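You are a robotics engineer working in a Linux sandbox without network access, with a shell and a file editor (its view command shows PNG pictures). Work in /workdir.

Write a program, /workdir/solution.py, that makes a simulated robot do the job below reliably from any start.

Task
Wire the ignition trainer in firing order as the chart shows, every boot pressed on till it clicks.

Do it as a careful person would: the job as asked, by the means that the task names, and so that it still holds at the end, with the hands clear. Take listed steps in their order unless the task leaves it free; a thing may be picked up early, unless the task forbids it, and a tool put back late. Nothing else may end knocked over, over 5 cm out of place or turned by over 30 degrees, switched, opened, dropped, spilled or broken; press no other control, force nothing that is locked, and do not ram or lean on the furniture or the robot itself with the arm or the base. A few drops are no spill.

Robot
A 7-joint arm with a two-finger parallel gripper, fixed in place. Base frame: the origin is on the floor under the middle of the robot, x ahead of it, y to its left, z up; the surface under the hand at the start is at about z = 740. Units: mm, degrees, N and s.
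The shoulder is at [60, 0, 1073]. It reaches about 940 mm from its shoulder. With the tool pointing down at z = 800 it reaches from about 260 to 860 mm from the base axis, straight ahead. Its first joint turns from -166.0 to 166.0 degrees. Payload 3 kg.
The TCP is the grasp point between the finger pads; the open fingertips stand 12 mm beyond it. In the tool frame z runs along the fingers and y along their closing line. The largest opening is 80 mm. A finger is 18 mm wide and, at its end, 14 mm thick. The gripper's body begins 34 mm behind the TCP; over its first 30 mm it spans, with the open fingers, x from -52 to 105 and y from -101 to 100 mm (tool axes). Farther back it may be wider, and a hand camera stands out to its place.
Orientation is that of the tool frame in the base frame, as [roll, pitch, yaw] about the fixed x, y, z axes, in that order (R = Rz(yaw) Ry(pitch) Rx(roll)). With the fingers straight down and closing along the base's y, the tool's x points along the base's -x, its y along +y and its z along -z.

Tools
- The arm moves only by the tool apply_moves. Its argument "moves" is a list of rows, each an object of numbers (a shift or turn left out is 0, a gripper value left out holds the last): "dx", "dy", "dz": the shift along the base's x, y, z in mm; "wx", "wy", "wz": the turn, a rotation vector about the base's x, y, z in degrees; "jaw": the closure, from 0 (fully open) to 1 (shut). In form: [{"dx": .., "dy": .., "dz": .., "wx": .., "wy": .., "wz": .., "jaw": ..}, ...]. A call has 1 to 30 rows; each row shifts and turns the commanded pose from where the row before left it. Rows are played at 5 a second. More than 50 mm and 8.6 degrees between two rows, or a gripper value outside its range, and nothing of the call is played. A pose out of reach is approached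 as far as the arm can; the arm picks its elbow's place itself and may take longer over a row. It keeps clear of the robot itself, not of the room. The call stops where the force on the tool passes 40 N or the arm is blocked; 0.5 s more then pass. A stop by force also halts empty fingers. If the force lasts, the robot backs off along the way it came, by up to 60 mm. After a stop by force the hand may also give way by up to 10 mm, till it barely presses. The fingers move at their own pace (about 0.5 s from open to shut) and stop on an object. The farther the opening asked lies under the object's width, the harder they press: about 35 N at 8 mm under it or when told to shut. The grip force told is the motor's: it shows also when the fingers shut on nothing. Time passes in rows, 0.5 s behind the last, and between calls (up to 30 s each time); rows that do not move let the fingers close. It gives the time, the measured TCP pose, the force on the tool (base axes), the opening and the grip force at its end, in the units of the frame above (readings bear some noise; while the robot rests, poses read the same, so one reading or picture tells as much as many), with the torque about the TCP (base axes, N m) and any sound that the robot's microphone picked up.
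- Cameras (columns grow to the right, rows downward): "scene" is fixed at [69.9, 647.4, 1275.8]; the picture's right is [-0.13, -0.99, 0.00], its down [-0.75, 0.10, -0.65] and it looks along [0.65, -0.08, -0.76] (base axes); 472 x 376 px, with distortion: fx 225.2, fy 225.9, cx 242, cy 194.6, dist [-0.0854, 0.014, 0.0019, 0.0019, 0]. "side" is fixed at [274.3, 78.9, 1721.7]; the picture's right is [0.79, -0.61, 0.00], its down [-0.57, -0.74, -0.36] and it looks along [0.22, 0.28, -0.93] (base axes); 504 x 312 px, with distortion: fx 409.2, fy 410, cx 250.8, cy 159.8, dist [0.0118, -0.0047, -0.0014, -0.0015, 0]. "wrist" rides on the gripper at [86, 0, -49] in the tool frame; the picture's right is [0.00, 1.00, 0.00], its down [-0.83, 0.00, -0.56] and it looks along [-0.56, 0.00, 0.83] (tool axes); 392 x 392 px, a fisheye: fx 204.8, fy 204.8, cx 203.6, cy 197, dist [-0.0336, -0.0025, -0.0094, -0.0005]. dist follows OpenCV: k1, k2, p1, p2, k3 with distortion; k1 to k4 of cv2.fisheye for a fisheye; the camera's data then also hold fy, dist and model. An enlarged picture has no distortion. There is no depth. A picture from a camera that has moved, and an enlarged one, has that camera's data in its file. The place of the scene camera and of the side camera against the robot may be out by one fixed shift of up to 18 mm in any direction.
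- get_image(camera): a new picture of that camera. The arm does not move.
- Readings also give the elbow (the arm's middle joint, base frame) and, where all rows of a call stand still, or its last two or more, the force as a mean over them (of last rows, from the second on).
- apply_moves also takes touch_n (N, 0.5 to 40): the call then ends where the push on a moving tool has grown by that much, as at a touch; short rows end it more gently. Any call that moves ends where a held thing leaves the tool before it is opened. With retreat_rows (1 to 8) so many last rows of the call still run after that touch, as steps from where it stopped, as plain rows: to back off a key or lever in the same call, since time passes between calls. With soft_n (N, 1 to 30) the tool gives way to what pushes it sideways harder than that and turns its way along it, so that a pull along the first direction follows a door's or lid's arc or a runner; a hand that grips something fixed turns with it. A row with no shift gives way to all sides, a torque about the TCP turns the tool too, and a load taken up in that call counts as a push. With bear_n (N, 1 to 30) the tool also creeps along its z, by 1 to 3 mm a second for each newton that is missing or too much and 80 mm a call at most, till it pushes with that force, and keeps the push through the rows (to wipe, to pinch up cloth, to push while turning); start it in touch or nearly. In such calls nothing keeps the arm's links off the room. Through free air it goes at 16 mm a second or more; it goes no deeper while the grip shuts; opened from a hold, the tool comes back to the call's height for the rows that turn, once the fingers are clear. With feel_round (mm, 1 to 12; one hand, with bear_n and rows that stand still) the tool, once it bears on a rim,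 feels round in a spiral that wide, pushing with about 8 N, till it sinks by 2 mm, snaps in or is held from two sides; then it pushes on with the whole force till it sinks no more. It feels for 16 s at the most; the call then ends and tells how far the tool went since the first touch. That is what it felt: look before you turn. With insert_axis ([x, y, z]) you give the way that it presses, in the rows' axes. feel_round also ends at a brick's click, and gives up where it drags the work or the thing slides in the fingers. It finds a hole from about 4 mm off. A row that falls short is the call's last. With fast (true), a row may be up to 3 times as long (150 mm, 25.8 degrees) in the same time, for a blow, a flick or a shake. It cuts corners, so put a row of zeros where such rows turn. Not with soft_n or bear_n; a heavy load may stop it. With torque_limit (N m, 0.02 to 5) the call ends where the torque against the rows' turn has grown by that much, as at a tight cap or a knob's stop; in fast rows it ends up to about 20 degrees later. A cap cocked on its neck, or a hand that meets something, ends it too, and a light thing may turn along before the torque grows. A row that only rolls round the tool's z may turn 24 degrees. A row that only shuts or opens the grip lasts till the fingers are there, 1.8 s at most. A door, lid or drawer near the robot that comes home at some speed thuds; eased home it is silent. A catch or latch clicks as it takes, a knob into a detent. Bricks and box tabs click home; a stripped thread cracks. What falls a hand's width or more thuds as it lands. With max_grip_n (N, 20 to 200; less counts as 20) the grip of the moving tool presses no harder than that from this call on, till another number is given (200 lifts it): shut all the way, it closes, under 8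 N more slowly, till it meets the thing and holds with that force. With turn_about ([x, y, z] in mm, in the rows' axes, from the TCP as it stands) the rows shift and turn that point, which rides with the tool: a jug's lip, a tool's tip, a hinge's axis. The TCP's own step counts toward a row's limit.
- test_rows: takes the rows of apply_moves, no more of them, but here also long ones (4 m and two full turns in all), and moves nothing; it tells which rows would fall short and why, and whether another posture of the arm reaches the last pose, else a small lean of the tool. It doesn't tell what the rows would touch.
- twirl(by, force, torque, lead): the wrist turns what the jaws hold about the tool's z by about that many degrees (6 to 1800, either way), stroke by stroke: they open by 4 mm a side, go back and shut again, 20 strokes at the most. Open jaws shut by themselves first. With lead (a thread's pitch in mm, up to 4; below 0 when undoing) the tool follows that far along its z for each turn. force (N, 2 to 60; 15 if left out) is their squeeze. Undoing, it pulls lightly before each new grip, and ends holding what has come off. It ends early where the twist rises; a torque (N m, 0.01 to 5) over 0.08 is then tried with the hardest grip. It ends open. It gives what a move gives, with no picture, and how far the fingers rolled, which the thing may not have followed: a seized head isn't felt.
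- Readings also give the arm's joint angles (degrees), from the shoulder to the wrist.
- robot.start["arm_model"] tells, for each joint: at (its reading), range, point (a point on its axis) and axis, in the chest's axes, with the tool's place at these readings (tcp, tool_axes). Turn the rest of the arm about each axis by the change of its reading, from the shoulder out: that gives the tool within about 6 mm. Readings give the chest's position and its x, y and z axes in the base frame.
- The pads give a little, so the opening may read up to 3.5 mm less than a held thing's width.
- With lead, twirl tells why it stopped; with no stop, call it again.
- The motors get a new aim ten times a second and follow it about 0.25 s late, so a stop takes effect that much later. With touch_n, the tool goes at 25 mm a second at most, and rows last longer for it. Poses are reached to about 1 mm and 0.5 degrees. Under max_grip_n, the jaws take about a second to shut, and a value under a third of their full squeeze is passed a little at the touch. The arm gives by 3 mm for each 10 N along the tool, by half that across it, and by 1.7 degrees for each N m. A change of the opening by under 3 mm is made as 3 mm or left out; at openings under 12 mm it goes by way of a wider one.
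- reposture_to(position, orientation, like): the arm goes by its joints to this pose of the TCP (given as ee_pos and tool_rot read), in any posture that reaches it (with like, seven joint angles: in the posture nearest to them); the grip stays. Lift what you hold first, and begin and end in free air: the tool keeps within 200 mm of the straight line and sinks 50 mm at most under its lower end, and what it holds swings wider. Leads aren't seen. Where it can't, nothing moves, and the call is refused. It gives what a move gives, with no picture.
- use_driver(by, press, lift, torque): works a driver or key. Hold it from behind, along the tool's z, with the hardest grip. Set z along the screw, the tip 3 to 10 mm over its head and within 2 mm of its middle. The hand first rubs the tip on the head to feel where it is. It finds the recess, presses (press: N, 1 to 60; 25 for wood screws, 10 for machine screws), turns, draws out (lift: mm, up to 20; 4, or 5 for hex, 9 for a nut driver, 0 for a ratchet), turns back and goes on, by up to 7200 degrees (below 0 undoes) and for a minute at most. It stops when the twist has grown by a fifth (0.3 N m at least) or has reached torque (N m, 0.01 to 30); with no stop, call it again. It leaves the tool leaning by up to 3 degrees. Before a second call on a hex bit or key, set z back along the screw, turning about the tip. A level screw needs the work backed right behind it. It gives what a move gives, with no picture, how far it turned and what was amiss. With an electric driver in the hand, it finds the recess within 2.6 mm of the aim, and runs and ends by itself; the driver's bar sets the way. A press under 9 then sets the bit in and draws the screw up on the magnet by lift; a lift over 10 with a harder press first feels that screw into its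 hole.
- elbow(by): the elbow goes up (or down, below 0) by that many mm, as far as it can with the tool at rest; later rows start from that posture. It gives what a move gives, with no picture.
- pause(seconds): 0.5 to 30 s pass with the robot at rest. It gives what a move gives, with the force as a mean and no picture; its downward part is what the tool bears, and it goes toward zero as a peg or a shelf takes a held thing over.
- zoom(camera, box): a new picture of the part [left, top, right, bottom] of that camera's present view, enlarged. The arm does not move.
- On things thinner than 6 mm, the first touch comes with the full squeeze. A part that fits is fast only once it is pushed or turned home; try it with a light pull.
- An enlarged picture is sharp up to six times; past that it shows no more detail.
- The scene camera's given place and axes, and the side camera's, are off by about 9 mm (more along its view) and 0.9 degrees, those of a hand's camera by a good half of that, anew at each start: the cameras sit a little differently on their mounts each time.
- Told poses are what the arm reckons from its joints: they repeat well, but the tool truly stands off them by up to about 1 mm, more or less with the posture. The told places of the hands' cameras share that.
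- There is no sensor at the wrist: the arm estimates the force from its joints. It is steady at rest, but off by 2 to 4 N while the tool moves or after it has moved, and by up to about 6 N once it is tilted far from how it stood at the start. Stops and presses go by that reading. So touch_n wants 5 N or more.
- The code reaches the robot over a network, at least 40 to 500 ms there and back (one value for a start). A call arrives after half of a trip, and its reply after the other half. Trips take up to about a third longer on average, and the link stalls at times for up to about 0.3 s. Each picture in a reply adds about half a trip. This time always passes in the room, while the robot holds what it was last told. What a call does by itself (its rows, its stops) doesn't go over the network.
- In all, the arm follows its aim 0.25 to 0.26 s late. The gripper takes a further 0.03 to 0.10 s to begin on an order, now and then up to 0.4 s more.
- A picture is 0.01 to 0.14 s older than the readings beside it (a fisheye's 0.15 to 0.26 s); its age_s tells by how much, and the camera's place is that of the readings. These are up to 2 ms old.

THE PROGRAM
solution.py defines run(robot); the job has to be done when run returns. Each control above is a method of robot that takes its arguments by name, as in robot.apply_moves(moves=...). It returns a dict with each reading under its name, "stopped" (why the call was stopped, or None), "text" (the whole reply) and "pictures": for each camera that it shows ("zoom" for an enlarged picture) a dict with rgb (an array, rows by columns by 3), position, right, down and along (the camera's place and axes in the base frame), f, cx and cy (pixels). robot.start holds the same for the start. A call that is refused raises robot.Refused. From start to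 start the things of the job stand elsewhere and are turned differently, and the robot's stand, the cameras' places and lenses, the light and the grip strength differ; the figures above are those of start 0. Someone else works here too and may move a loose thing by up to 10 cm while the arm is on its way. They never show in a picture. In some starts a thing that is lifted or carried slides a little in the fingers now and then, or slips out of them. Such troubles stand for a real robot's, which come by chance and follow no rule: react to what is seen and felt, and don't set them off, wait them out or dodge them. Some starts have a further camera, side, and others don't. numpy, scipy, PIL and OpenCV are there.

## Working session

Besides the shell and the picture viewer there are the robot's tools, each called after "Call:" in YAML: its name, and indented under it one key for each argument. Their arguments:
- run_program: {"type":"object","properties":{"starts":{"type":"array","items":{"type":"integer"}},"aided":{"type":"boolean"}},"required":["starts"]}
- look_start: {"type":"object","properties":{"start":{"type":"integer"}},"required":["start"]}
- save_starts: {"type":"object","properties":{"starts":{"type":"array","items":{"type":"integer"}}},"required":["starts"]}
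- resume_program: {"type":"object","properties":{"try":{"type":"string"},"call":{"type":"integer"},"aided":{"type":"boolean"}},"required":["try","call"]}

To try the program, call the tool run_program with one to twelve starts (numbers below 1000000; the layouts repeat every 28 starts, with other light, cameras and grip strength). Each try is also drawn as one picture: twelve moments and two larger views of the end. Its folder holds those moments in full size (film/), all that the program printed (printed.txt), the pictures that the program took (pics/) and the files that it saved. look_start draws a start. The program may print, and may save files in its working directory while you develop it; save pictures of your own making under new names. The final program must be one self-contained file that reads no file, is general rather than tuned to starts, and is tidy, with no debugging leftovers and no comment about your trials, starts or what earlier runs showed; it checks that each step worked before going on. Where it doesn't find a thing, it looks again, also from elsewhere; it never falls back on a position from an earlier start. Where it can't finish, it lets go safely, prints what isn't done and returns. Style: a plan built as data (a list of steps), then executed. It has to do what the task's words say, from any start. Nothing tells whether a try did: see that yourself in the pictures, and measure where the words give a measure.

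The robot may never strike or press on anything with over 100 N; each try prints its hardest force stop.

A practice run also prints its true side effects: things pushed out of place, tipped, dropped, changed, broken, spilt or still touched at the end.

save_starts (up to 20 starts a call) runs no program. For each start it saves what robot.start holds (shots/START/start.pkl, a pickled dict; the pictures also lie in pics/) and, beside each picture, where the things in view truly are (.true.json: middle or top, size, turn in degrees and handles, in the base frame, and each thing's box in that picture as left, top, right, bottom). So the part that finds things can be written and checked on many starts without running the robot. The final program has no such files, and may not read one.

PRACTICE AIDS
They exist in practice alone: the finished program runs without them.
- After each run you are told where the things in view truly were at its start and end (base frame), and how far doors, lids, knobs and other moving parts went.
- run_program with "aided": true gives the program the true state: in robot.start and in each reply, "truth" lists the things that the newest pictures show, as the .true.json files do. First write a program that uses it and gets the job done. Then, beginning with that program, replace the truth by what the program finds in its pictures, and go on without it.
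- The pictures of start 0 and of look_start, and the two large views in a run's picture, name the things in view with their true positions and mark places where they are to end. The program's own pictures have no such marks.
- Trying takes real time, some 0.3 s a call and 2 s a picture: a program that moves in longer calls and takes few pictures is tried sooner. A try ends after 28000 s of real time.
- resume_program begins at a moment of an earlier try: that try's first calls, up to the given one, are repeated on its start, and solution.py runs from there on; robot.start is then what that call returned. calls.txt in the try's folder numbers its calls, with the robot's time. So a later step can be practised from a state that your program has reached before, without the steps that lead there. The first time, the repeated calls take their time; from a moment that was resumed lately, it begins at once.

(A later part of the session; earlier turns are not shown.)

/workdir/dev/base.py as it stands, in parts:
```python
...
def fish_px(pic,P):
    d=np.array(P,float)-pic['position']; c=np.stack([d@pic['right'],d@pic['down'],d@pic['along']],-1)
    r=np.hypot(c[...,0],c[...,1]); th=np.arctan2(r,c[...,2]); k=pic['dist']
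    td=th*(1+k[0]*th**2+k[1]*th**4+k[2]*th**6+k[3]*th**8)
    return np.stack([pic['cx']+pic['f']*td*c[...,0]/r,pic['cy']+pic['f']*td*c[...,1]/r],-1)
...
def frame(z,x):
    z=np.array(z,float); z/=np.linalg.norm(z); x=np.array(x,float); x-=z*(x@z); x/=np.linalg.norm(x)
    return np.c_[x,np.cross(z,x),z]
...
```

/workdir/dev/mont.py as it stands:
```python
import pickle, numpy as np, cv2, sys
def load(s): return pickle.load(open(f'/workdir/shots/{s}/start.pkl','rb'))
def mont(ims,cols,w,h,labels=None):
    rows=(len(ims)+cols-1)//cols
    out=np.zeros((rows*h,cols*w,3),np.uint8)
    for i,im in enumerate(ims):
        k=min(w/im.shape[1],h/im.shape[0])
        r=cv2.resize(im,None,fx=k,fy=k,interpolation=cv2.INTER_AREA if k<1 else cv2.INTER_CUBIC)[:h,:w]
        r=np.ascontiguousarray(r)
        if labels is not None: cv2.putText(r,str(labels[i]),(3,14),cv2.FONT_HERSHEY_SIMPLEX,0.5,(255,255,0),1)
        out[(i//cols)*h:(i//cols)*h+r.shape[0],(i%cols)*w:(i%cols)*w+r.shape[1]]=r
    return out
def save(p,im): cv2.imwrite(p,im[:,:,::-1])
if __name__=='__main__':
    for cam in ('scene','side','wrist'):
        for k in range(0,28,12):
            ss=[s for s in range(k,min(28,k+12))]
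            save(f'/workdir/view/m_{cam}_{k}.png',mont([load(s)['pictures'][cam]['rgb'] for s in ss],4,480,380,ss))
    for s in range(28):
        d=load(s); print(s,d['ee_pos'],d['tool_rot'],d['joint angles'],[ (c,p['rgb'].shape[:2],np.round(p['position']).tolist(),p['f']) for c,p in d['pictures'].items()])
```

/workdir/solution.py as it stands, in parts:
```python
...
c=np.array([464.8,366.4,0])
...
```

View /workdir/view/a.png

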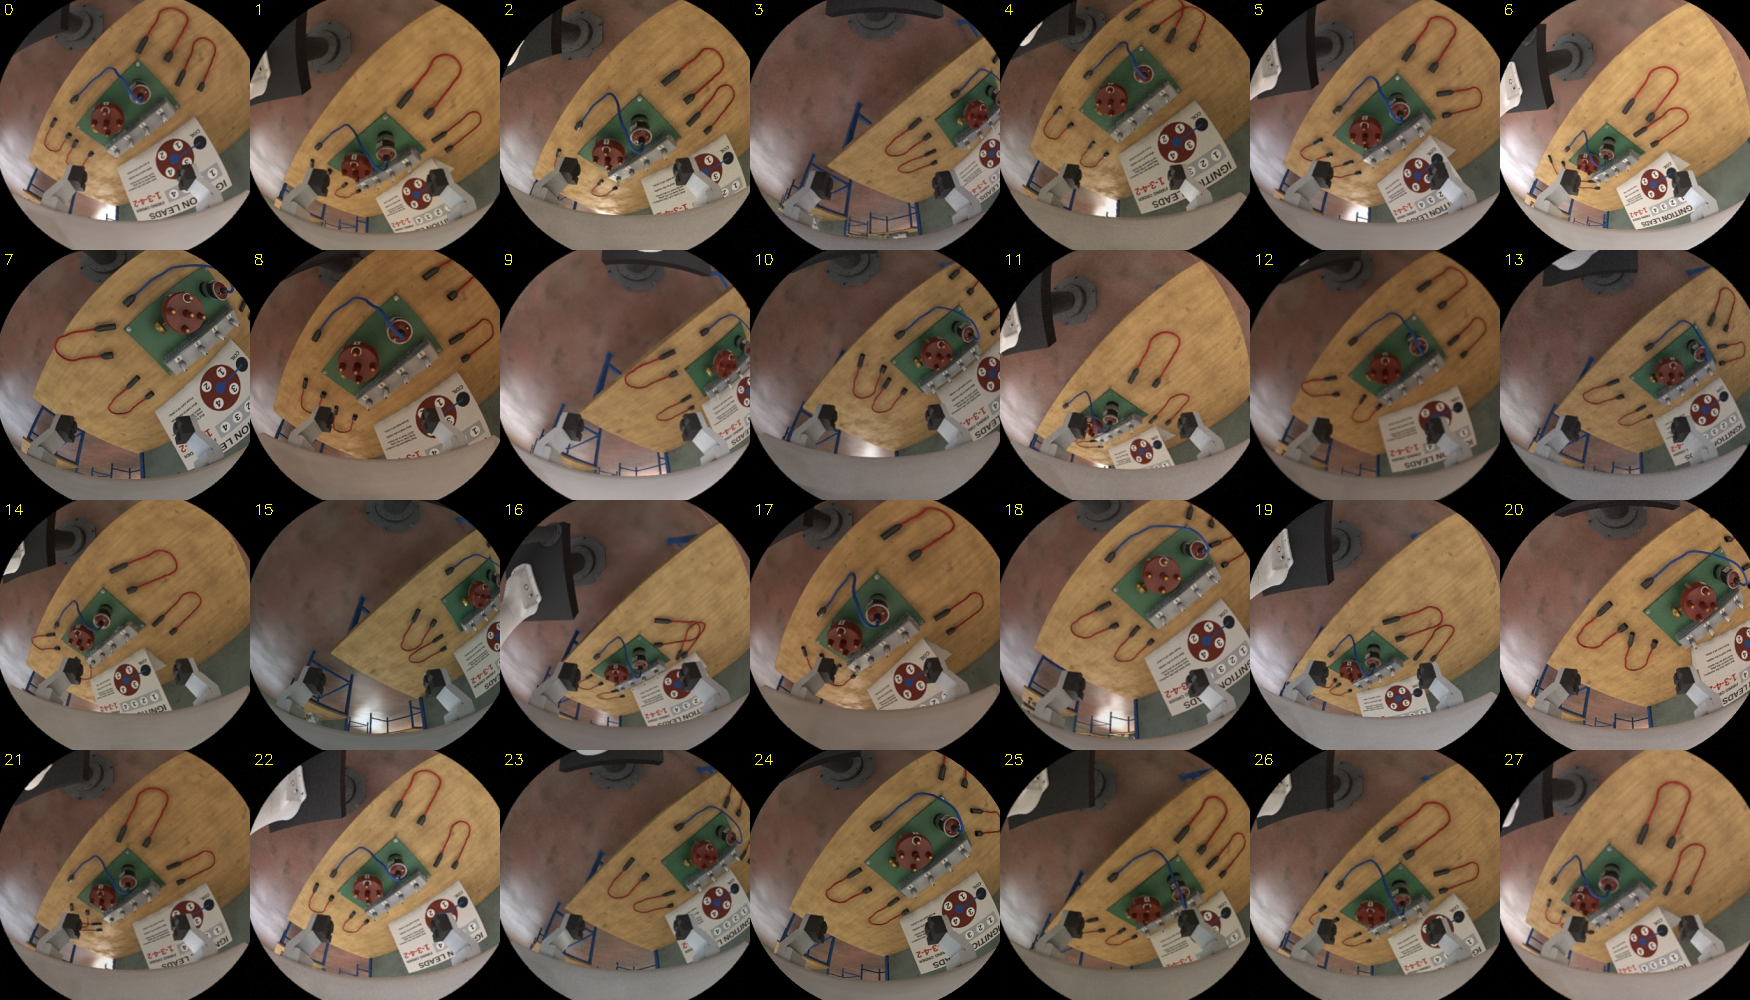

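```bash
mkdir -p /workdir/src; cd /workdir/src; cat > a_head.py <<'E'
"""Wire the ignition trainer.

All lengths are mm and all angles degrees. Once the trainer is found, everything is in
its frame: origin on the table under the middle of the cap, x along the row of plugs
(1 to 4), y from the cap toward the plugs, z up.
"""
from collections import namedtuple

import cv2
import numpy as np
from scipy.ndimage import map_coordinates
from scipy.optimize import least_squares
from scipy.spatial.transform import Rotation

UP = np.array([0.0, 0.0, 1.0])
TOOL_DOWN = np.diag([1.0, -1.0, -1.0])
TABLE_HEIGHT = 740.0

# Tops of the posts. Tower 1 has the white ring; 1-3-4-2 runs clockwise from it.
POSTS = {
    "tower 1": (-26, -26, 96.7), "tower 3": (-26, 26, 96.7),
    "tower 4": (26, 26, 96.7), "tower 2": (26, -26, 96.7),
    "middle tower": (0, 0, 108.5),
    "plug 1": (-125, 115, 97), "plug 2": (-55, 115, 97),
    "plug 3": (15, 115, 97), "plug 4": (85, 115, 97),
}
POSTS = {name: np.array(top, float) for name, top in POSTS.items()}
TOWERS = np.array([top for name, top in POSTS.items() if "tower" in name])
COIL = np.array([-125.0, 10.0, 114.0])


class Trouble(Exception):
    """A step did not work; it may be tried again."""


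# ---------------------------------------------------------------- geometry

def norm(v):
    return np.linalg.norm(v, axis=-1)


def unit(v):
    v = np.asarray(v, float)
    return v / (norm(v)[..., None] + 1e-9)


def dot(a, b):
    return np.sum(a * b, axis=-1)


def angle(a, b):
    return np.degrees(np.arccos(np.clip(dot(unit(a), unit(b)), -1, 1)))


def turn(vector):
    return Rotation.from_rotvec(vector, degrees=True).as_matrix()


def turn_vector(matrix):
    return Rotation.from_matrix(matrix).as_rotvec(degrees=True)


def heading(azimuth):
    a = np.radians(azimuth)
    return np.stack([np.cos(a), np.sin(a), 0 * a], -1)


def azimuth_of(v):
    return np.degrees(np.arctan2(v[1], v[0]))


def wrap(degrees):
    return (degrees + 180) % 360 - 180


def swing(a, b):
    """The shortest turn from direction a to direction b, as a rotation vector."""
    return unit(np.cross(a, b)) * angle(a, b)


def tool_axes(azimuth, lean=0.0):
    """Fingers down, the camera toward `azimuth`, the hand leant that way by `lean`."""
    return turn(UP * azimuth) @ turn([0, lean, 0]) @ TOOL_DOWN


def grid(*ranges):
    return np.stack(np.meshgrid(*ranges, indexing="ij"), -1).reshape(-1, len(ranges))


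def climb(score, start, spread, rounds=12, count=200):
    """Cross-entropy search for the maximum of a vectorised score."""
    rng = np.random.default_rng(0)
    mean, cover = np.array(start, float), np.diag(np.square(spread, dtype=float))
    for _ in range(rounds):
        tries = rng.multivariate_normal(mean, cover, count, method="cholesky")
        best = tries[np.argsort(-score(tries))[:count // 8]]
        cover = 0.2 * cover + 0.8 * (best - mean).T @ (best - mean) / len(best)
        mean = best.mean(0)
    return mean, score(mean[None])[0]


E
cat > b_arm.py <<'E'
# ---------------------------------------------------------------- the robot

class Kinematics:
    """The arm's joints, in the base frame."""

    def __init__(self, start):
        model = start["arm_model"]
        self.zero = np.array(model["at"], float)
        self.low, self.high = np.array(model["range"], float).T
        self.points = np.array(model["point"]) + start["chest position"]
        self.axes = unit(model["axis"])
        self.tcp = np.array(model["tcp"]) + start["chest position"]
        self.tool = Rotation.from_euler("xyz", start["tool_rot"], degrees=True).as_matrix()

    def forward(self, joints):
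        rot, shift, points, axes = np.eye(3), np.zeros(3), [], []
        turns = turn(self.axes * (joints - self.zero)[:, None])
        for point, axis, step in zip(self.points, self.axes, turns):
            points.append(rot @ point + shift)
            axes.append(rot @ axis)
            shift = shift + rot @ (point - step @ point)
            rot = rot @ step
        return rot @ self.tcp + shift, rot @ self.tool, np.array(points), np.array(axes)

    def solve(self, pos, rot):
        """Joints for a pose with the elbow up, and the margin to their limits (< 0: no reach)."""
        bearing = azimuth_of(pos - self.points[0])
        twist = split_turn(rot)[1]
        joints = np.array([bearing, 20, 0, 110, 0, 50, wrap(bearing - twist - 135) - 45])
        for _ in range(40):
            here, tool, points, axes = self.forward(joints)
            error = np.r_[pos - here, 5.2 * turn_vector(rot @ tool.T)]
            if norm(error) < 1:
                return joints, min((joints - self.low).min(), (self.high - joints).min())
            jacobian = np.r_[np.cross(axes, here - points).T, 300 * axes.T] * [1, 1, 0.4, 1, 1, 1, 1]
            step = jacobian.T @ np.linalg.solve(jacobian @ jacobian.T + 50 * np.eye(6), error)
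            step = np.degrees(step) * [1, 1, 0.4, 1, 1, 1, 1]
            joints = joints + step / max(1, np.abs(step).max() / 15)
        return joints, -90.0


def split_turn(rot):
    """Tool axes as a lean from straight down (a rotation vector) and an azimuth."""
    lean = swing(-UP, rot[:, 2])
    return lean, azimuth_of(turn(-lean) @ rot[:, 0])


class Arm:
    """Moves and readings in the trainer's frame."""

    def __init__(self, robot):
        self.robot = robot
        self.kinematics = Kinematics(robot.start)
        self.origin, self.axes = UP * TABLE_HEIGHT, np.eye(3)
        self.mount = np.zeros(6)
        self.reply = robot.start

    @property
    def base_rot(self):
        return Rotation.from_euler("xyz", self.reply["tool_rot"], degrees=True).as_matrix()

    @property
    def pos(self):
        return (self.reply["ee_pos"] - self.origin) @ self.axes

    @property
    def rot(self):
        return self.axes.T @ self.base_rot

    @property
    def joints(self):
        return np.array(self.reply["joint angles"], float)

    @property
    def force(self):
        return np.array(self.reply.get("mean force", self.reply["ft_force"])) @ self.axes

    @property
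    def opening(self):
        return self.reply["grip_width"]

    def posture(self, pos, rot):
        return self.kinematics.solve(self.origin + self.axes @ pos, self.axes @ rot)

    def row(self, shift, spin=(0, 0, 0)):
        values = np.r_[self.axes @ shift, self.axes @ spin]
        return dict(zip(("dx", "dy", "dz", "wx", "wy", "wz"), map(float, values)))

    def rows(self, path, step):
        """Rows through a list of poses; the wrist turns the way that its last joint allows."""
        rows, pos, rot, joints = [], self.pos, self.rot, self.joints
        for goal, goal_rot in path:
            (lean, twist), (goal_lean, goal_twist) = split_turn(rot), split_turn(goal_rot)
            spin = wrap(goal_twist - twist)
            if abs(spin) > 20:
                goal_joints = self.posture(goal, goal_rot)[0]
                expected = (goal_joints - joints) @ [1, 0, 1, 0, 0, 0, -1]
                spin, joints = expected + wrap(spin - expected), goal_joints
            count = int(max(norm(goal - pos) / step, (abs(spin) + norm(goal_lean - lean)) / 8)) + 1
            for part in np.arange(1, count + 1) / count:
                ahead = turn(lean + part * (goal_lean - lean)) @ tool_axes(twist + part * spin)
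                rows.append(self.row((goal - pos) / count, turn_vector(ahead @ rot.T)))
                rot = ahead
            pos = goal
        return rows

    def play(self, rows, **options):
        """Play rows; False if they were cut short."""
        for first in range(0, len(rows), 30):
            self.reply = self.robot.apply_moves(moves=rows[first:first + 30], **options)
            if self.reply["stopped"]:
                return False
        return True

    def follow(self, path, step=40, **options):
        if not self.play(self.rows(path, step), **options):
            raise Trouble("the arm was stopped: %s" % self.reply["stopped"])
        if norm(self.pos - path[-1][0]) > 12:
            raise Trouble("the arm fell short")

    def go(self, pos, rot=None, step=40, **options):
        self.follow([(pos, self.rot if rot is None else rot)], step, **options)

    def open_to(self, width):
        self.play([{"jaw": 1 - width / 80}])

    def view(self, target, reach):
        """An enlarged wrist picture of all within `reach` of `target`."""
        lens = self.robot.start["pictures"]["wrist"]
        x, y, z = ((target - self.pos) @ self.rot - CAMERA_AT) @ CAMERA_AXES
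        middle = [lens["cx"], lens["cy"]] + unit([x, y]) * lens["f"] * np.arctan2(np.hypot(x, y), z)
        half = lens["f"] * np.arctan(reach / norm([x, y, z]))
        middle = np.clip(middle, half, np.array(lens["rgb"].shape[1::-1]) - half)
        box = [float(edge) for edge in np.r_[middle - half, middle + half]]
        picture = self.robot.zoom(camera="wrist", box=box)["pictures"]["zoom"]
        return View(picture, self.base_rot).place(self.origin, self.axes, self.mount)

    def aim(self, target, distance, rot):
        """The TCP that puts `target` in the middle of the wrist camera's view."""
        return target - rot @ (CAMERA_AT + distance * CAMERA_AXES[:, 2])


CAMERA_AT = np.array([86.0, 0.0, -49.0])
CAMERA_AXES = np.array([[0, 1, 0], [-0.8278, 0, -0.5611], [-0.5611, 0, 0.8278]]).T


E
cat > c_view.py <<'E'
# ---------------------------------------------------------------- pictures

class View:
    """An enlarged (undistorted) picture, with its camera's place."""

    def __init__(self, picture, tool=np.eye(3)):
        self.picture, self.tool = picture, tool
        self.f, self.middle = picture["f"], np.array([picture["cx"], picture["cy"]], float)
        self.rgb = picture["rgb"]

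    def place(self, origin, axes, mount=np.zeros(6)):
        """Put the camera into a frame; `mount` is its error on the hand (shift, turn)."""
        told = np.array([self.picture[key] for key in ("right", "down", "along")], float).T
        self.at = (self.picture["position"] + self.tool @ mount[:3] - origin) @ axes
        self.axes = axes.T @ turn(self.tool @ mount[3:]) @ told
        return self

    def project(self, points):
        local = (points - self.at) @ self.axes
        return self.middle + self.f * local[..., :2] / np.maximum(local[..., 2:], 1)

    def rays(self, pixels):
        flat = (pixels - self.middle) / self.f
        return np.concatenate([flat, np.ones_like(flat[..., :1])], -1) @ self.axes.T

    def on_level(self, pixels, height):
        rays = self.rays(pixels)
        return self.at + rays * ((height - self.at[2]) / np.minimum(rays[..., 2:], -1e-3))

    def sample(self, image, points, outside=0.0):
        pixels = self.project(points)
        return map_coordinates(image, [pixels[..., 1], pixels[..., 0]], order=1, cval=outside)


E
cat > ../dev/wrap.py <<'E'
# ---- dev wrapper
import pickle, traceback, time
class _Log:
    def __init__(s,robot): s._r=robot; s.start=robot.start; s.Refused=robot.Refused; s.log=[('start',{},robot.start,'')]; s.tag=''
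    def __getattr__(s,n):
        f=getattr(s._r,n)
        def call(**k):
            r=f(**k); s.log.append((n,k,r,s.tag)); return r
        return call
_run=run
def run(robot):
    global LOG
    LOG=_Log(robot); t0=time.process_time()
    try: _run(LOG)
    except Exception: traceback.print_exc(file=__import__('sys').stdout)
    finally:
        print('cpu',round(time.process_time()-t0),'calls',len(LOG.log))
        pickle.dump(LOG.log,open('log.pkl','wb'))
E
cat > ../dev/build.sh <<'E'
#!/bin/bash
# build.sh [extra.py] : dev build ; build.sh final : clean build
cd /workdir
cat src/[a-z]_*.py > dev/lib.py
if [ "$1" = final ]; then cp dev/lib.py solution.py; else cat dev/lib.py $@ dev/wrap.py > solution.py; fi
python -c "import ast;ast.parse(open('/workdir/solution.py').read())"
E
chmod +x ../dev/build.sh; cd ../dev; python - <<'E'
from mont import *
from base import *
import json
np.set_printoptions(suppress=True,linewidth=200)
for s in range(28):
    T=json.load(open(f'/workdir/shots/{s}/pics/000_scene.true.json'))['things']
    cl=[t for t in T if t['name']=='coil lead'][0]; c=np.array(cl['corners'][0])+125*U-10*V; c[2]=0
    p=load(s)['pictures']['wrist']; p={k:np.array(v) if k in('position','right','down','along') else v for k,v in p.items()}
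    def col(P):
        q=np.clip(fish_px(p,P).round().astype(int),1,390); return np.median(p['rgb'][q[1]-1:q[1]+2,q[0]-1:q[0]+2].reshape(-1,3),0).astype(int)
    print(s,set(t['centre'][2] for t in T if 'boot' in t['name']),'green',col(c+100*U+40*V+746*Z),col(c-75*U-35*V+746*Z),'cap',col(c+35*U+812*Z),'block',col(c-20*U+115*V+788*Z),'wood',col(c+170*U+150*V+740*Z))
E
```

```text
0 {749.0, 751.0} green [88 74 59] [54 73 54] cap [103  56  47] block [126 118 111] wood [153 124  94]
1 {749.0, 751.0} green [90 40 28] [58 78 53] cap [94 41 30] block [127 118 105] wood [188 176 156]
2 {749.0, 751.0} green [119  75  64] [55 77 54] cap [119  74  64] block [137 128 117] wood [223 214 197]
3 {749.0, 751.0} green [52 79 58] [52 73 56] cap [93 41 32] block [110 105 104] wood [134 104  70]
4 {749.0, 751.0} green [60 78 56] [48 63 44] cap [88 46 36] block [105  99  87] wood [120  91  57]
5 {749.0, 751.0} green [90 97 76] [50 68 49] cap [101  54  46] block [116 109 103] wood [159 125  86]
6 {749.0, 751.0} green [77 24 15] [68 98 71] cap [126  69  59] block [142 137 132] wood [148 143 139]
7 {749.0, 751.0} green [68 90 68] [56 74 57] cap [106  65  57] block [126 122 116] wood [134 104  68]
8 {749.0, 751.0} green [60 73 50] [47 57 37] cap [92 49 37] block [110  97  84] wood [131  94  55]
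9 {749.0, 751.0} green [53 81 59] [48 71 51] cap [93 40 31] block [107 103 101] wood [137 106  71]
10 {749.0, 751.0} green [54 77 55] [47 65 48] cap [90 48 41] block [106 102  97] wood [132 102  68]
11 {749.0, 751.0} green [89 45 29] [58 82 59] cap [122  79  68] block [144 140 133] wood [198 188 179]
12 {749.0, 751.0} green [49 59 39] [46 58 39] cap [71 29 20] block [95 85 76] wood [44 31 18]
13 {749.0, 751.0} green [53 77 59] [55 75 61] cap [86 47 44] block [100 100 102] wood [125  95  66]
14 {749.0, 751.0} green [52 21 16] [51 70 50] cap [104  62  52] block [115 110 101] wood [123 116 103]
15 {749.0, 751.0} green [48 74 55] [39 60 45] cap [79 42 34] block [96 99 96] wood [114  94  63]
16 {749.0, 750.0, 751.0} green [93 50 44] [49 71 64] cap [98 55 49] block [116 118 123] wood [133 126 122]
17 {749.0, 751.0} green [128  84  57] [49 62 48] cap [98 53 44] block [120 110 101] wood [176 161 148]
18 {749.0, 751.0} green [70 90 68] [58 74 56] cap [112  64  54] block [135 128 119] wood [143 109  70]
19 {749.0, 751.0} green [64 29 19] [53 78 57] cap [91 42 32] block [116 112 109] wood [119 118 116]
20 {749.0, 751.0} green [70 96 71] [65 86 63] cap [118  61  50] block [136 128 122] wood [156 117  76]
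21 {749.0, 750.0, 751.0} green [68 29 17] [46 64 45] cap [94 56 48] block [110 103  94] wood [165 157 148]
22 {749.0, 751.0} green [119  62  54] [54 78 88] cap [120  64  57] block [159 155 154] wood [159 148 133]
23 {749.0, 751.0} green [50 74 53] [45 67 48] cap [83 43 33] block [97 97 92] wood [117  92  60]
24 {749.0, 751.0} green [61 83 61] [57 76 56] cap [97 59 51] block [125 122 114] wood [113  88  58]
25 {749.0, 751.0} green [71 34 22] [48 66 43] cap [87 40 28] block [109 102  89] wood [118  95  69]
26 {749.0, 751.0} green [72 27 19] [48 71 49] cap [88 39 28] block [109 105  97] wood [123 122 118]
27 {749.0, 751.0} green [63 20 12] [59 82 62] cap [102  58  51] block [123 118 115] wood [113 108 104]
```

```bash
cd /workdir/src; cat >> c_view.py <<'E'
def is_green(rgb):
    r, g, b = np.moveaxis(cv2.blur(rgb, (3, 3)).astype(np.float32), 2, 0)
    return ((g > 1.16 * np.maximum(r, b)) & (g > 30)).astype(np.float32)


def is_reddish(rgb):
    r, g, b = np.moveaxis(cv2.blur(rgb, (3, 3)).astype(np.float32), 2, 0)
    return ((r > 1.5 * g) & (r > 35)).astype(np.float32)


E
cat > d_trainer.py <<'E'
# ---------------------------------------------------------------- finding the trainer

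def spot_green(views):
    """The middle of the largest green patch on the table, in the views' frame."""
    xs, ys = np.arange(-100, 950, 10.0), np.arange(-900, 900, 10.0)
    points = grid(xs, ys, [6.0])
    green = sum(view.sample(is_green(view.rgb), points) for view in views)
    green = cv2.GaussianBlur((green * (norm(points) < 950)).reshape(len(xs), -1), (0, 0), 8)
    return points[green.argmax()] if green.max() > 0.08 else None


def fit_board(view, near):
    """Match the green board, the red cap and the plug block: (x, y, yaw) and the fit's merit."""
    flat = grid(np.arange(-195, 160, 10.0), np.arange(-70, 165, 10.0), [6.0])
    x, y = flat[:, 0], flat[:, 1]
    on_board = (abs(x + 20) < 160) & (abs(y - 45) < 100)
    on_cap, on_block = np.hypot(x, y) < 45, (abs(x + 20) < 140) & (abs(y - 115) < 27)
    points = flat + np.outer(66 * on_cap + 42 * on_block, UP)
    green_weight = np.where(on_board & ~on_cap & ~on_block, 1, -1)
    green, red = is_green(view.rgb), is_reddish(view.rgb)

    def score(poses):
        placed = points @ turn(np.outer(-poses[:, 2], UP)) + (poses * [1, 1, 0])[:, None]
        total = view.sample(green, placed) @ green_weight + 2 * view.sample(red, placed) @ on_cap
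        return total / len(points)

    shifts = np.arange(-100, 101, 20.0)
    poses = grid(near[0] + shifts, near[1] + shifts, np.arange(0, 360, 15.0))
    return climb(score, poses[score(poses).argmax()], [12, 12, 8])


def find_board(arm):
    """Set the arm's frame roughly on the trainer."""
    scene = arm.robot.start["pictures"]["scene"]["rgb"].shape
    for bearing in (None, 45, 0, 90, -45):
        if bearing is not None:
            arm.go(heading(bearing) * 400 + 330 * UP, tool_axes(bearing + 180))
        picture = arm.robot.zoom(camera="scene", box=[0, 0, scene[1], scene[0]])["pictures"]["zoom"]
        below = arm.view(arm.pos + arm.rot @ (CAMERA_AT + 300 * CAMERA_AXES[:, 2]), 450)
        near = spot_green([View(picture).place(arm.origin, arm.axes), below])
        if near is None:
            continue
        rot = tool_axes(azimuth_of(near) + 180, -15)
        arm.go(arm.aim(near, 380, rot), rot)
        (x, y, yaw), merit = fit_board(arm.view(near, 250), near)
        print("board", near, x, y, yaw, merit)
        if merit > 0.15:
            arm.origin, arm.axes = arm.origin + [x, y, 0], turn(UP * yaw)
            return
    raise Trouble("the trainer was not found")


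E
cat > ../dev/x1.py <<'E'
def run(robot):
    arm=Arm(robot); arm.open_to(80)
    find_board(arm)
    for az,lean,d in ((270,-30,210),(180,0,200),(270,0,200),(360,0,200),(360,25,230)):
        rot=tool_axes(az,lean); c=UP*98
        arm.go(arm.aim(c,d,rot),rot); robot.pause(seconds=0.5); robot.tag='cal'
        arm.view(c,55)
        print(arm.joints.round(),arm.posture(arm.pos,arm.rot))
    for c,az,lean in (((-270,50,0),270,-20),((-270,50,0),360,0),((230,50,0),270,-20),((230,50,0),180,0)):
        c=np.array(c,float); rot=tool_axes(az,lean)
        arm.go(arm.aim(c,370,rot),rot); robot.tag='tab'; arm.view(c,220)
E
../dev/build.sh dev/x1.py; cat > ../dev/show.py <<'E'
from mont import *
import sys,re,glob
def logs(run):
    return [(d.split('/')[-1],pickle.load(open(d+'/log.pkl','rb'))) for r in run.split(',') for d in sorted(glob.glob(f'/workdir/runs/{r}*'))]
def pics(run,pat='.'):
    return [(f'{n[:3]}.{i} {t}',r['pictures']['zoom']['rgb']) for n,L in logs(run) for i,(c,k,r,t) in enumerate(L) if c=='zoom' and re.search(pat,f'{i} {t} {k["camera"]}')]
if __name__=='__main__':
    run=sys.argv[1]; pat=sys.argv[2] if len(sys.argv)>2 else '.'; cols=int(sys.argv[3]) if len(sys.argv)>3 else 4; w=int(sys.argv[4]) if len(sys.argv)>4 else 400
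    P=pics(run,pat); print(len(P))
    if len(sys.argv)>5: P=eval('P['+sys.argv[5]+']')
    save('/workdir/view/a.png',mont([p[1] for p in P],cols,w,w,[p[0] for p in P]))
E
```

```text
(no output)
```

Call:
run_program:
  starts: [0,15,12]

```text
start 0: the program ran to its end; ended at 1 s after 3 calls; force stops 0; side effects: none; picture: runs/012_start0/film.png
truly, at the start (base frame, mm): plug lead middle [172.0, 555.0, 745.0]; long boot middle [251.0, 469.0, 749.0], turned 66.0 degrees; short boot middle [281.0, 548.0, 751.0], turned -151.0 degrees; plug lead middle [622.0, 78.0, 745.0]; long boot middle [514.0, 123.0, 749.0], turned -157.0 degrees; short boot middle [578.0, 178.0, 751.0], turned 53.0 degrees; plug lead middle [257.0, 671.0, 745.0]; long boot middle [345.0, 593.0, 749.0], turned 72.0 degrees; short boot middle [366.0, 675.0, 751.0], turned -145.0 degrees; plug lead middle [736.0, 163.0, 745.0]; long boot middle [623.0, 195.0, 749.0], turned -150.0 degrees; short boot middle [680.0, 257.0, 751.0], turned 60.0 degrees; coil lead middle [349.0, 378.0, 804.0]; short boot middle [415.0, 250.0, 751.0], turned -144.0 degrees
truly, at the end (base frame, mm): plug lead middle [172.0, 555.0, 745.0]; long boot middle [251.0, 469.0, 749.0], turned 66.0 degrees; short boot middle [281.0, 548.0, 751.0], turned -151.0 degrees; plug lead middle [622.0, 78.0, 745.0]; long boot middle [514.0, 123.0, 749.0], turned -157.0 degrees; short boot middle [578.0, 178.0, 751.0], turned 53.0 degrees; plug lead middle [257.0, 671.0, 745.0]; long boot middle [345.0, 593.0, 749.0], turned 72.0 degrees; short boot middle [366.0, 675.0, 751.0], turned -145.0 degrees; plug lead middle [736.0, 163.0, 745.0]; long boot middle [623.0, 195.0, 749.0], turned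 -150.0 degrees; short boot middle [680.0, 257.0, 751.0], turned 60.0 degrees; coil lead middle [349.0, 378.0, 804.0]; short boot middle [415.0, 250.0, 751.0], turned -144.0 degrees
Traceback (most recent call last):
  File "solution.py", line 368, in run
    try: _run(LOG)
         ~~~~^^^^^
  File "solution.py", line 346, in run
    find_board(arm)
    ~~~~~~~~~~^^^^^
  File "solution.py", line 330, in find_board
    below = arm.view(arm.pos + arm.rot @ (CAMERA_AT + 300 * CAMERA_AXES[:, 2]), 450)
  File "solution.py", line 236, in view
    picture = self.robot.zoom(camera="wrist", box=box)["pictures"]["zoom"]
              ~~~~~~~~~~~~~~~^^^^^^^^^^^^^^^^^^^^^^^^^
  File "solution.py", line 362, in call
    r=f(**k); s.log.append((n,k,r,s.tag)); return r
Refused: -10.5360420512759 is not a number from 0 to 392
cpu 0 calls 3

start 15: the program ran to its end; ended at 1 s after 3 calls; force stops 0; side effects: none; picture: runs/012_start15/film.png
truly, at the start (base frame, mm): plug lead middle [172.0, 421.0, 745.0]; long boot middle [259.0, 342.0, 749.0], turned 71.0 degrees; short boot middle [281.0, 423.0, 751.0], turned -146.0 degrees; plug lead middle [751.0, 38.0, 745.0]; long boot middle [634.0, 27.0, 749.0], turned -129.0 degrees; short boot middle [665.0, 106.0, 751.0], turned 81.0 degrees; plug lead middle [318.0, 610.0, 745.0]; long boot middle [385.0, 514.0, 749.0], turned 58.0 degrees; short boot middle [425.0, 588.0, 751.0], turned -159.0 degrees; plug lead middle [850.0, 101.0, 745.0]; long boot middle [745.0, 151.0, 749.0], turned -160.0 degrees; short boot middle [812.0, 203.0, 751.0], turned 50.0 degrees; coil lead middle [383.0, 265.0, 803.0]; short boot middle [446.0, 133.0, 751.0], turned 42.0 degrees
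truly, at the end (base frame, mm): plug lead middle [172.0, 421.0, 745.0]; long boot middle [259.0, 342.0, 749.0], turned 71.0 degrees; short boot middle [281.0, 423.0, 751.0], turned -146.0 degrees; plug lead middle [751.0, 38.0, 745.0]; long boot middle [634.0, 27.0, 749.0], turned -129.0 degrees; short boot middle [665.0, 106.0, 751.0], turned 81.0 degrees; plug lead middle [318.0, 610.0, 745.0]; long boot middle [385.0, 514.0, 749.0], turned 58.0 degrees; short boot middle [425.0, 588.0, 751.0], turned -159.0 degrees; plug lead middle [850.0, 101.0, 745.0]; long boot middle [745.0, 151.0, 749.0], turned -160.0 degrees; short boot middle [812.0, 203.0, 751.0], turned 50.0 degrees; coil lead middle [383.0, 265.0, 803.0]; short boot middle [446.0, 133.0, 751.0], turned 42.0 degrees
Traceback (most recent call last):
  File "solution.py", line 368, in run
    try: _run(LOG)
         ~~~~^^^^^
  File "solution.py", line 346, in run
    find_board(arm)
    ~~~~~~~~~~^^^^^
  File "solution.py", line 330, in find_board
    below = arm.view(arm.pos + arm.rot @ (CAMERA_AT + 300 * CAMERA_AXES[:, 2]), 450)
  File "solution.py", line 236, in view
    picture = self.robot.zoom(camera="wrist", box=box)["pictures"]["zoom"]
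              ~~~~~~~~~~~~~~~^^^^^^^^^^^^^^^^^^^^^^^^^
  File "solution.py", line 362, in call
    r=f(**k); s.log.append((n,k,r,s.tag)); return r
Refused: -10.5360420512759 is not a number from 0 to 392
cpu 0 calls 3

start 12: the program ran to its end; ended at 1 s after 3 calls; force stops 0; side effects: none; picture: runs/012_start12/film.png
truly, at the start (base frame, mm): plug lead middle [222.0, 525.0, 745.0]; long boot middle [268.0, 417.0, 749.0], turned 47.0 degrees; short boot middle [322.0, 482.0, 751.0], turned -170.0 degrees; plug lead middle [670.0, -23.0, 745.0]; long boot middle [610.0, 77.0, 749.0], turned 167.0 degrees; short boot middle [694.0, 84.0, 751.0], turned 17.0 degrees; plug lead middle [394.0, 654.0, 745.0]; long boot middle [443.0, 547.0, 749.0], turned 48.0 degrees; short boot middle [496.0, 613.0, 751.0], turned -169.0 degrees; plug lead middle [841.0, 186.0, 745.0]; long boot middle [724.0, 201.0, 749.0], turned -141.0 degrees; short boot middle [772.0, 271.0, 751.0], turned 69.0 degrees; coil lead middle [405.0, 318.0, 805.0]; short boot middle [458.0, 194.0, 751.0], turned 38.0 degrees
truly, at the end (base frame, mm): plug lead middle [222.0, 525.0, 745.0]; long boot middle [268.0, 417.0, 749.0], turned 47.0 degrees; short boot middle [322.0, 482.0, 751.0], turned -170.0 degrees; plug lead middle [670.0, -23.0, 745.0]; long boot middle [610.0, 77.0, 749.0], turned 167.0 degrees; short boot middle [694.0, 84.0, 751.0], turned 17.0 degrees; plug lead middle [394.0, 654.0, 745.0]; long boot middle [443.0, 547.0, 749.0], turned 48.0 degrees; short boot middle [496.0, 613.0, 751.0], turned -169.0 degrees; plug lead middle [841.0, 186.0, 745.0]; long boot middle [724.0, 201.0, 749.0], turned -141.0 degrees; short boot middle [772.0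, 271.0, 751.0], turned 69.0 degrees; coil lead middle [405.0, 318.0, 805.0]; short boot middle [458.0, 194.0, 751.0], turned 38.0 degrees
Traceback (most recent call last):
  File "solution.py", line 368, in run
    try: _run(LOG)
         ~~~~^^^^^
  File "solution.py", line 346, in run
    find_board(arm)
    ~~~~~~~~~~^^^^^
  File "solution.py", line 330, in find_board
    below = arm.view(arm.pos + arm.rot @ (CAMERA_AT + 300 * CAMERA_AXES[:, 2]), 450)
  File "solution.py", line 236, in view
    picture = self.robot.zoom(camera="wrist", box=box)["pictures"]["zoom"]
              ~~~~~~~~~~~~~~~^^^^^^^^^^^^^^^^^^^^^^^^^
  File "solution.py", line 362, in call
    r=f(**k); s.log.append((n,k,r,s.tag)); return r
Refused: -10.5360420512759 is not a number from 0 to 392
cpu 0 calls 3
```

```bash
cd /workdir; sed -i 's/half = lens\["f"\] \* np.arctan(reach \/ norm(\[x, y, z\]))/half = min(150, lens["f"] * np.arctan(reach \/ norm([x, y, z])))/' src/b_arm.py; dev/build.sh dev/x1.py
```

```text
(no output)
```

Call:
run_program:
  starts: [15]

```text
start 15: the program ran to its end; ended at 42 s after 28 calls; force stops 0; side effects: none; picture: runs/013_start15/film.png
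truly, at the start (base frame, mm): plug lead middle [172.0, 421.0, 745.0]; long boot middle [259.0, 342.0, 749.0], turned 71.0 degrees; short boot middle [281.0, 423.0, 751.0], turned -146.0 degrees; plug lead middle [751.0, 38.0, 745.0]; long boot middle [634.0, 27.0, 749.0], turned -129.0 degrees; short boot middle [665.0, 106.0, 751.0], turned 81.0 degrees; plug lead middle [318.0, 610.0, 745.0]; long boot middle [385.0, 514.0, 749.0], turned 58.0 degrees; short boot middle [425.0, 588.0, 751.0], turned -159.0 degrees; plug lead middle [850.0, 101.0, 745.0]; long boot middle [745.0, 151.0, 749.0], turned -160.0 degrees; short boot middle [812.0, 203.0, 751.0], turned 50.0 degrees; coil lead middle [383.0, 265.0, 803.0]; short boot middle [446.0, 133.0, 751.0], turned 42.0 degrees
truly, at the end (base frame, mm): plug lead middle [172.0, 421.0, 745.0]; long boot middle [259.0, 342.0, 749.0], turned 71.0 degrees; short boot middle [281.0, 423.0, 751.0], turned -146.0 degrees; plug lead middle [751.0, 38.0, 745.0]; long boot middle [634.0, 27.0, 749.0], turned -129.0 degrees; short boot middle [665.0, 106.0, 751.0], turned 81.0 degrees; plug lead middle [318.0, 610.0, 745.0]; long boot middle [385.0, 514.0, 749.0], turned 58.0 degrees; short boot middle [425.0, 588.0, 751.0], turned -159.0 degrees; plug lead middle [850.0, 101.0, 745.0]; long boot middle [745.0, 151.0, 749.0], turned -160.0 degrees; short boot middle [812.0, 203.0, 751.0], turned 50.0 degrees; coil lead middle [383.0, 265.0, 803.0]; short boot middle [446.0, 133.0, 751.0], turned 42.0 degrees; chart middle [765.0, 498.0, 873.0], turned -43.0 degrees
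board [450. 320.   6.] 498.5020783846896 257.29094323880645 314.3718505280312 0.3790145205062732
[ 13.  26.  23. 100. -14.  87.  -3.] (array([ 33.46953428,  23.56210939,  -0.27161891, 100.26948063,
        -5.51509733,  85.88799325,  -9.29315151]), np.float64(73.73051936534112))
[ 16.   2.  18. 135.  -1.  43.  80.] (array([3.32553636e+01, 1.72277598e+00, 5.37462286e-03, 1.35106783e+02,
       1.36080399e-01, 4.30897818e+01, 7.92198594e+01]), np.float64(38.89321686962887))
[ 14.  -2.  16. 139.   1.  42. -16.] (array([ 2.96875687e+01, -1.45836290e+00,  1.16640024e-02,  1.39362057e+02,
        2.67907119e-01,  4.18130277e+01, -1.50419396e+01]), np.float64(34.63794281528649))
[  12.    4.   16.  133.   -2.   43. -106.] (array([ 2.73857441e+01,  3.57030040e+00,  2.40573081e-04,  1.33033628e+02,
        1.97550508e-02,  4.30899275e+01, -1.07070436e+02]), np.float64(40.96637227648861))
[   2.   15.   13.  118.   21.   63. -132.] (array([  12.62256698,   14.61102427,    1.35107757,  117.41015948,
         23.93641792,   63.54352993, -134.09755386]), np.float64(56.58984051997396))
cpu 1 calls 29
```

```bash
cd /workdir/dev; python show.py 013 . 4 420
```

```text
12
```

View /workdir/view/a.png

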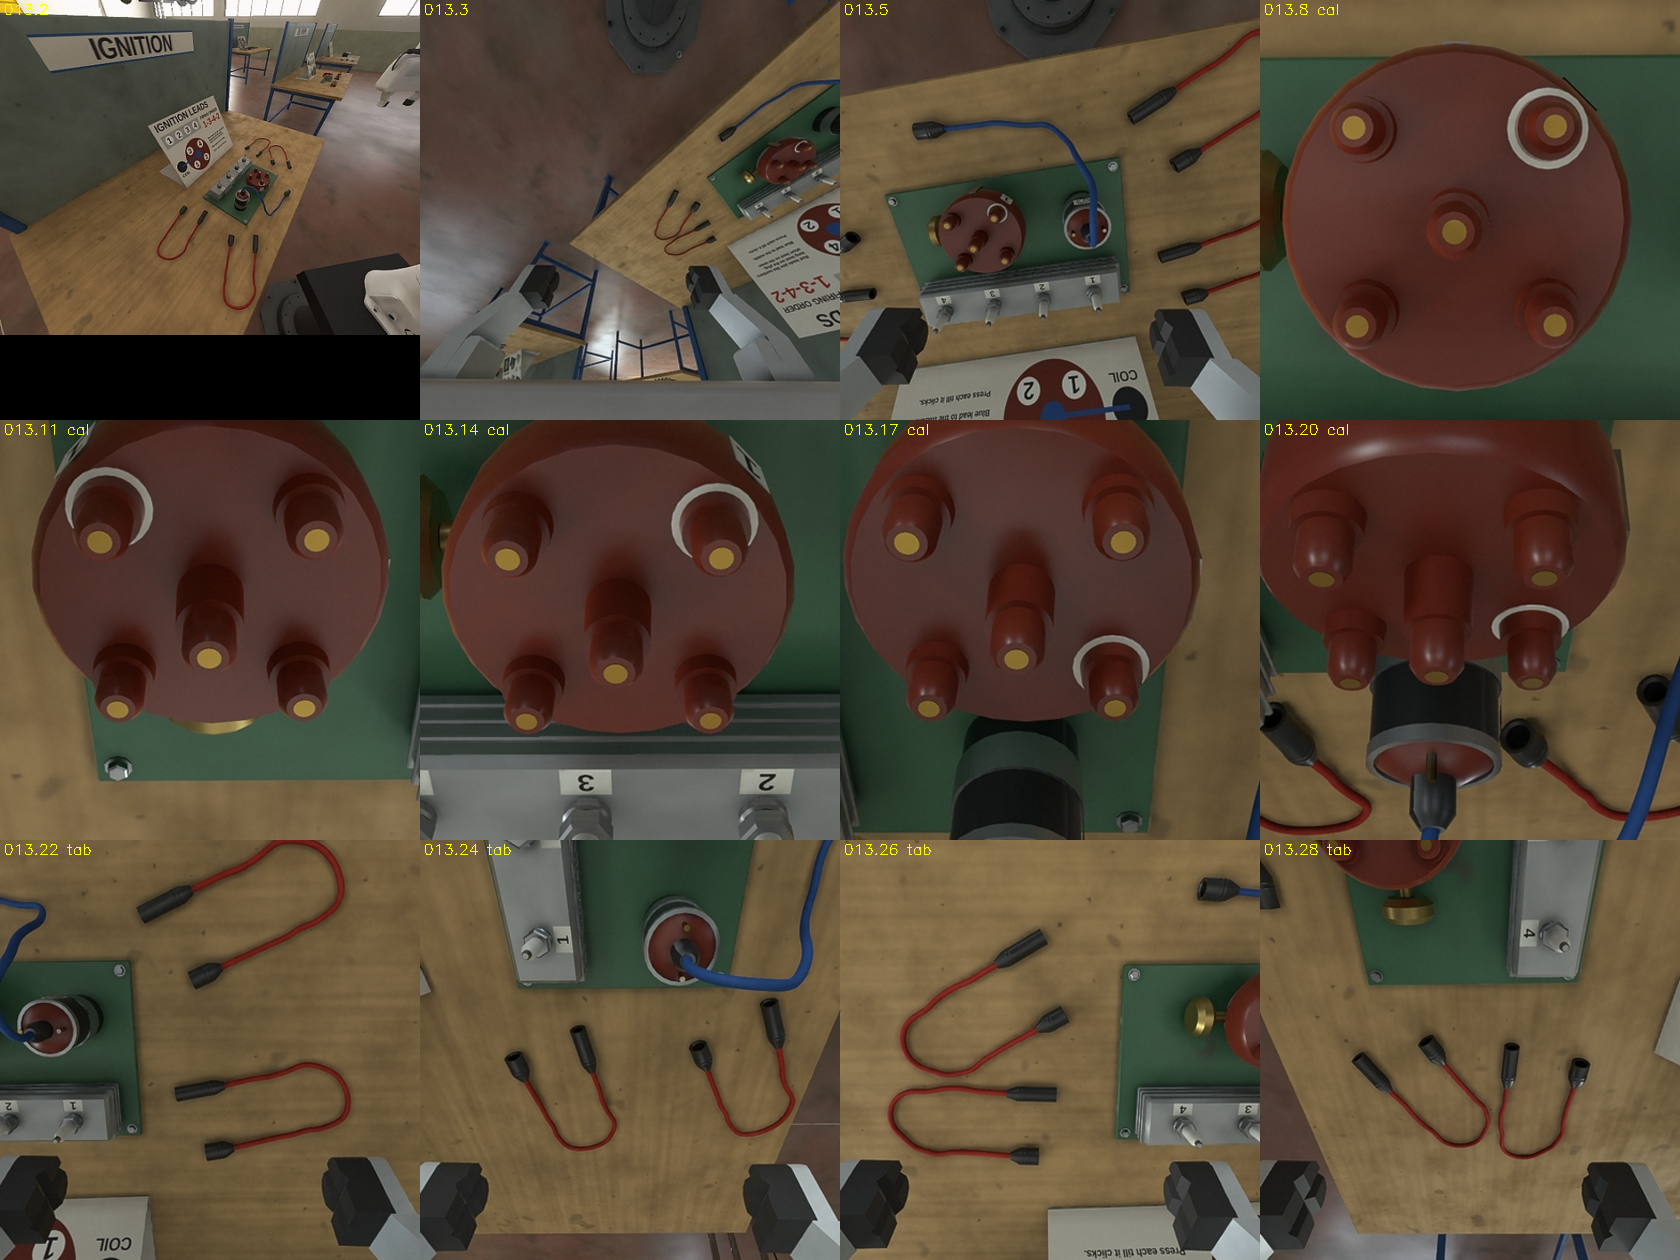

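```bash
cd /workdir/src; cat >> d_trainer.py <<'E'
def brass_tops(view):
    """The towers' brass tops in a picture, as (tower index, pixel) pairs."""
    rgb = cv2.GaussianBlur(view.rgb, (0, 0), 1).astype(np.float32)
    r, g, b = np.moveaxis(rgb, 2, 0)
    brass = (g > 0.62 * r) & (g < 0.95 * r) & (b < 0.62 * g) & (r > 50)
    count, labels, stats, middles = cv2.connectedComponentsWithStats(brass.astype(np.uint8))
    radius = 3.5 * view.f / norm(view.at - TOWERS[-1])
    red, spots = is_reddish(view.rgb), []
    for label in range(1, count):
        if 0.8 < stats[label, cv2.CC_STAT_AREA] / radius ** 2 < 5:
            blob = (labels == label).astype(np.uint8)
            rim = cv2.dilate(blob, np.ones((9, 9))) > cv2.dilate(blob, np.ones((5, 5)))
            if red[rim].mean() > 0.4:
                spots.append(middles[label])
    if len(spots) < 4:
        return []
    offsets = np.array(spots)[None] - view.project(TOWERS)[:, None]
    misses = norm(offsets[None] - offsets.reshape(-1, 1, 1, 2))
    miss = misses[np.minimum(misses.min(2), 2 * radius).sum(1).argmin()]
    pairs = [(i, spots[row.argmin()]) for i, row in enumerate(miss) if row.min() < 2 * radius]
    return pairs if len(pairs) >= 4 else []


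def adjust(arm, sightings):
    """Fit the camera's error on the hand and the trainer's pose to the towers as seen."""
    origin, axes = arm.origin, arm.axes

    def misses(x):
        frame = origin + x[6:9], axes @ turn(UP * x[9])
        errors = [view.place(*frame, x[:6]).project(TOWERS[i]) - pixel for view, i, pixel in sightings]
        return np.r_[np.ravel(errors), x[:3] / 5, x[3:6] / 0.6, x[8] / 3]

    fit = least_squares(misses, np.zeros(10), loss="soft_l1")
    arm.mount, arm.origin, arm.axes = fit.x[:6], origin + fit.x[6:9], axes @ turn(UP * fit.x[9])
    return np.sqrt(np.mean(fit.fun[:-7] ** 2))


def calibrate(arm):
    """Look at the towers from several sides; set the exact frame, camera place and white."""
    sightings, cap = [], 98 * UP
    for azimuth, lean in ((180, 0), (270, -34), (270, 0), (360, -25), (360, 15), (400, 10)):
        rot = tool_axes(azimuth, lean)
        arm.go(arm.aim(cap, 200 + max(lean, 0) * 1.5, rot), rot)
        view = arm.view(cap, 58)
        sightings += [(view, i, pixel) for i, pixel in brass_tops(view)]
    if len(sightings) < 16:
        raise Trouble("the towers were not found")
    error = adjust(arm, sightings)
    print("calibrated", len(sightings), error, arm.mount.round(2), arm.origin.round(1), azimuth_of(arm.axes[:, 0]))
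    if error > 3:
        raise Trouble("the towers' sightings disagree")


E
cat > ../dev/replay.py <<'E'
from show import *
import lib; from lib import *
np.set_printoptions(suppress=True,linewidth=200,precision=2)
class Fake:
    """replays a log, call by call"""
    class Refused(Exception): pass
    def __init__(s,L): s.L=L; s.i=0; s.start=L[0][2]
    def __getattr__(s,n):
        def call(**k):
            j=s.i+1
            while s.L[j][0]!=n: j+=1
            s.i=j; return s.L[j][2]
        return call
def views(L,arm,pat='.'):
    out=[]; last=L[0][2]
    for i,(c,k,r,t) in enumerate(L):
        if 'ee_pos' in r: last=r
        if c=='zoom' and k['camera']=='wrist' and re.search(pat,f'{i} {t}'):
            arm.reply=last; v=View(r['pictures']['zoom'],arm.base_rot).place(arm.origin,arm.axes,arm.mount); v.i=i; v.hand=(arm.pos,arm.rot,arm.opening); out.append(v)
    return out
E
cd ../dev; ./build.sh dev/x1.py; cat > t1.py <<'E'
from replay import *
for n,L in logs('013'):
    f=Fake(L); arm=Arm(f); arm.open_to(80); find_board(arm)
    V=views(L,arm,'cal'); S=[(v,i,p) for v in V for i,p in brass_tops(v)]
    print(len(S),adjust(arm,S),arm.mount,arm.origin,azimuth_of(arm.axes[:,0]))
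    for v,i,p in S: print(v.i,i,v.place(arm.origin,arm.axes,arm.mount).project(TOWERS[i])-p,end='; ')
    print([ (round(v.f),v.picture.get('age_s')) for v in views(L,arm)], L[8][2].keys(), L[8][2]['text'])
E
python t1.py
```

```text
board [450. 320.   6.] 498.5020783846896 257.29094323880645 314.3718505280312 0.3790145205062732
24 0.3231641583848531 [-4.3   6.06  6.62  0.32  0.19  0.41] [500.78 260.7  742.07] -45.540189069788276
8 0 [0.38 0.01]; 8 1 [0.02 0.42]; 8 2 [-0.29  0.04]; 8 3 [-0.25 -0.11]; 8 4 [-0.28  0.33]; 11 0 [-0.14  0.36]; 11 1 [-0.01  0.39]; 11 3 [-0.13  0.52]; 11 4 [-0.09  0.25]; 14 0 [ 0.5  -0.35]; 14 1 [ 0.49 -0.51]; 14 2 [ 0.44 -0.35]; 14 3 [ 0.27 -0.2 ]; 14 4 [ 0.51 -0.55]; 17 0 [ 0.07 -0.21]; 17 1 [ 0.09 -0.31]; 17 2 [ 0.01 -0.18]; 17 3 [-0.06 -0.07]; 17 4 [ 0.03 -0.41]; 20 0 [-0.47  0.1 ]; 20 1 [-0.05 -0.32]; 20 2 [-0.13  0.82]; 20 3 [-0.49  0.37]; 20 4 [-0.24 -0.09]; [(139, 0.238), (244, 0.24), (726, 0.218), (694, 0.236), (691, 0.233), (693, 0.221), (798, 0.214), (281, 0.239), (281, 0.24), (281, 0.23), (282, 0.24)] dict_keys(['stopped', 'text', '3.54 times; it has an f, cx and cy of its own', 'pictures']) 3.54 times; it has an f, cx and cy of its own
```

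```bash
cd /workdir/src; python - <<'E'
s=open('d_trainer.py').read()
a=s.index('    for azimuth, lean in ((180, 0)'); b=s.index('        view = arm.view(cap, 58)')
s=s[:a]+'''    for azimuth, lean, camera in ((180, 0, (-110, 0, 165)), (270, -34, (-90, 0, 190)),
                                  (270, -34, (90, 0, 190)), (360, 0, (110, 0, 165)),
                                  (325, 45, (90, -65, 130)), (395, 45, (90, 65, 130))):
        rot = tool_axes(azimuth, lean)
        arm.go(cap + camera - rot @ CAMERA_AT, rot)
'''+s[b:]
s=s.replace('x[8] / 3]','x[8] / 1.5]')
open('d_trainer.py','w').write(s)
E
cat > ../dev/x1.py <<'E'
def run(robot):
    arm=Arm(robot); arm.open_to(80)
    find_board(arm); robot.tag='cal'; calibrate(arm)
    robot.tag='plug'
    for p,az in (('plug 4',360),('plug 1',340)):
        rot=tool_axes(az,45); arm.go(POSTS[p]+[0,0,110],rot); arm.view(POSTS[p],30)
    for c,az,lean in (((-270,50,0),360,0),((-270,50,0),270,-20),((0,180,0),270,0),((230,50,0),270,-20),((230,50,0),180,0)):
        c=np.array(c,float); rot=tool_axes(az,lean)
        arm.go(arm.aim(c,370,rot),rot); robot.tag='tab'; arm.view(c,220)
E
../dev/build.sh dev/x1.py
```

```text
(no output)
```

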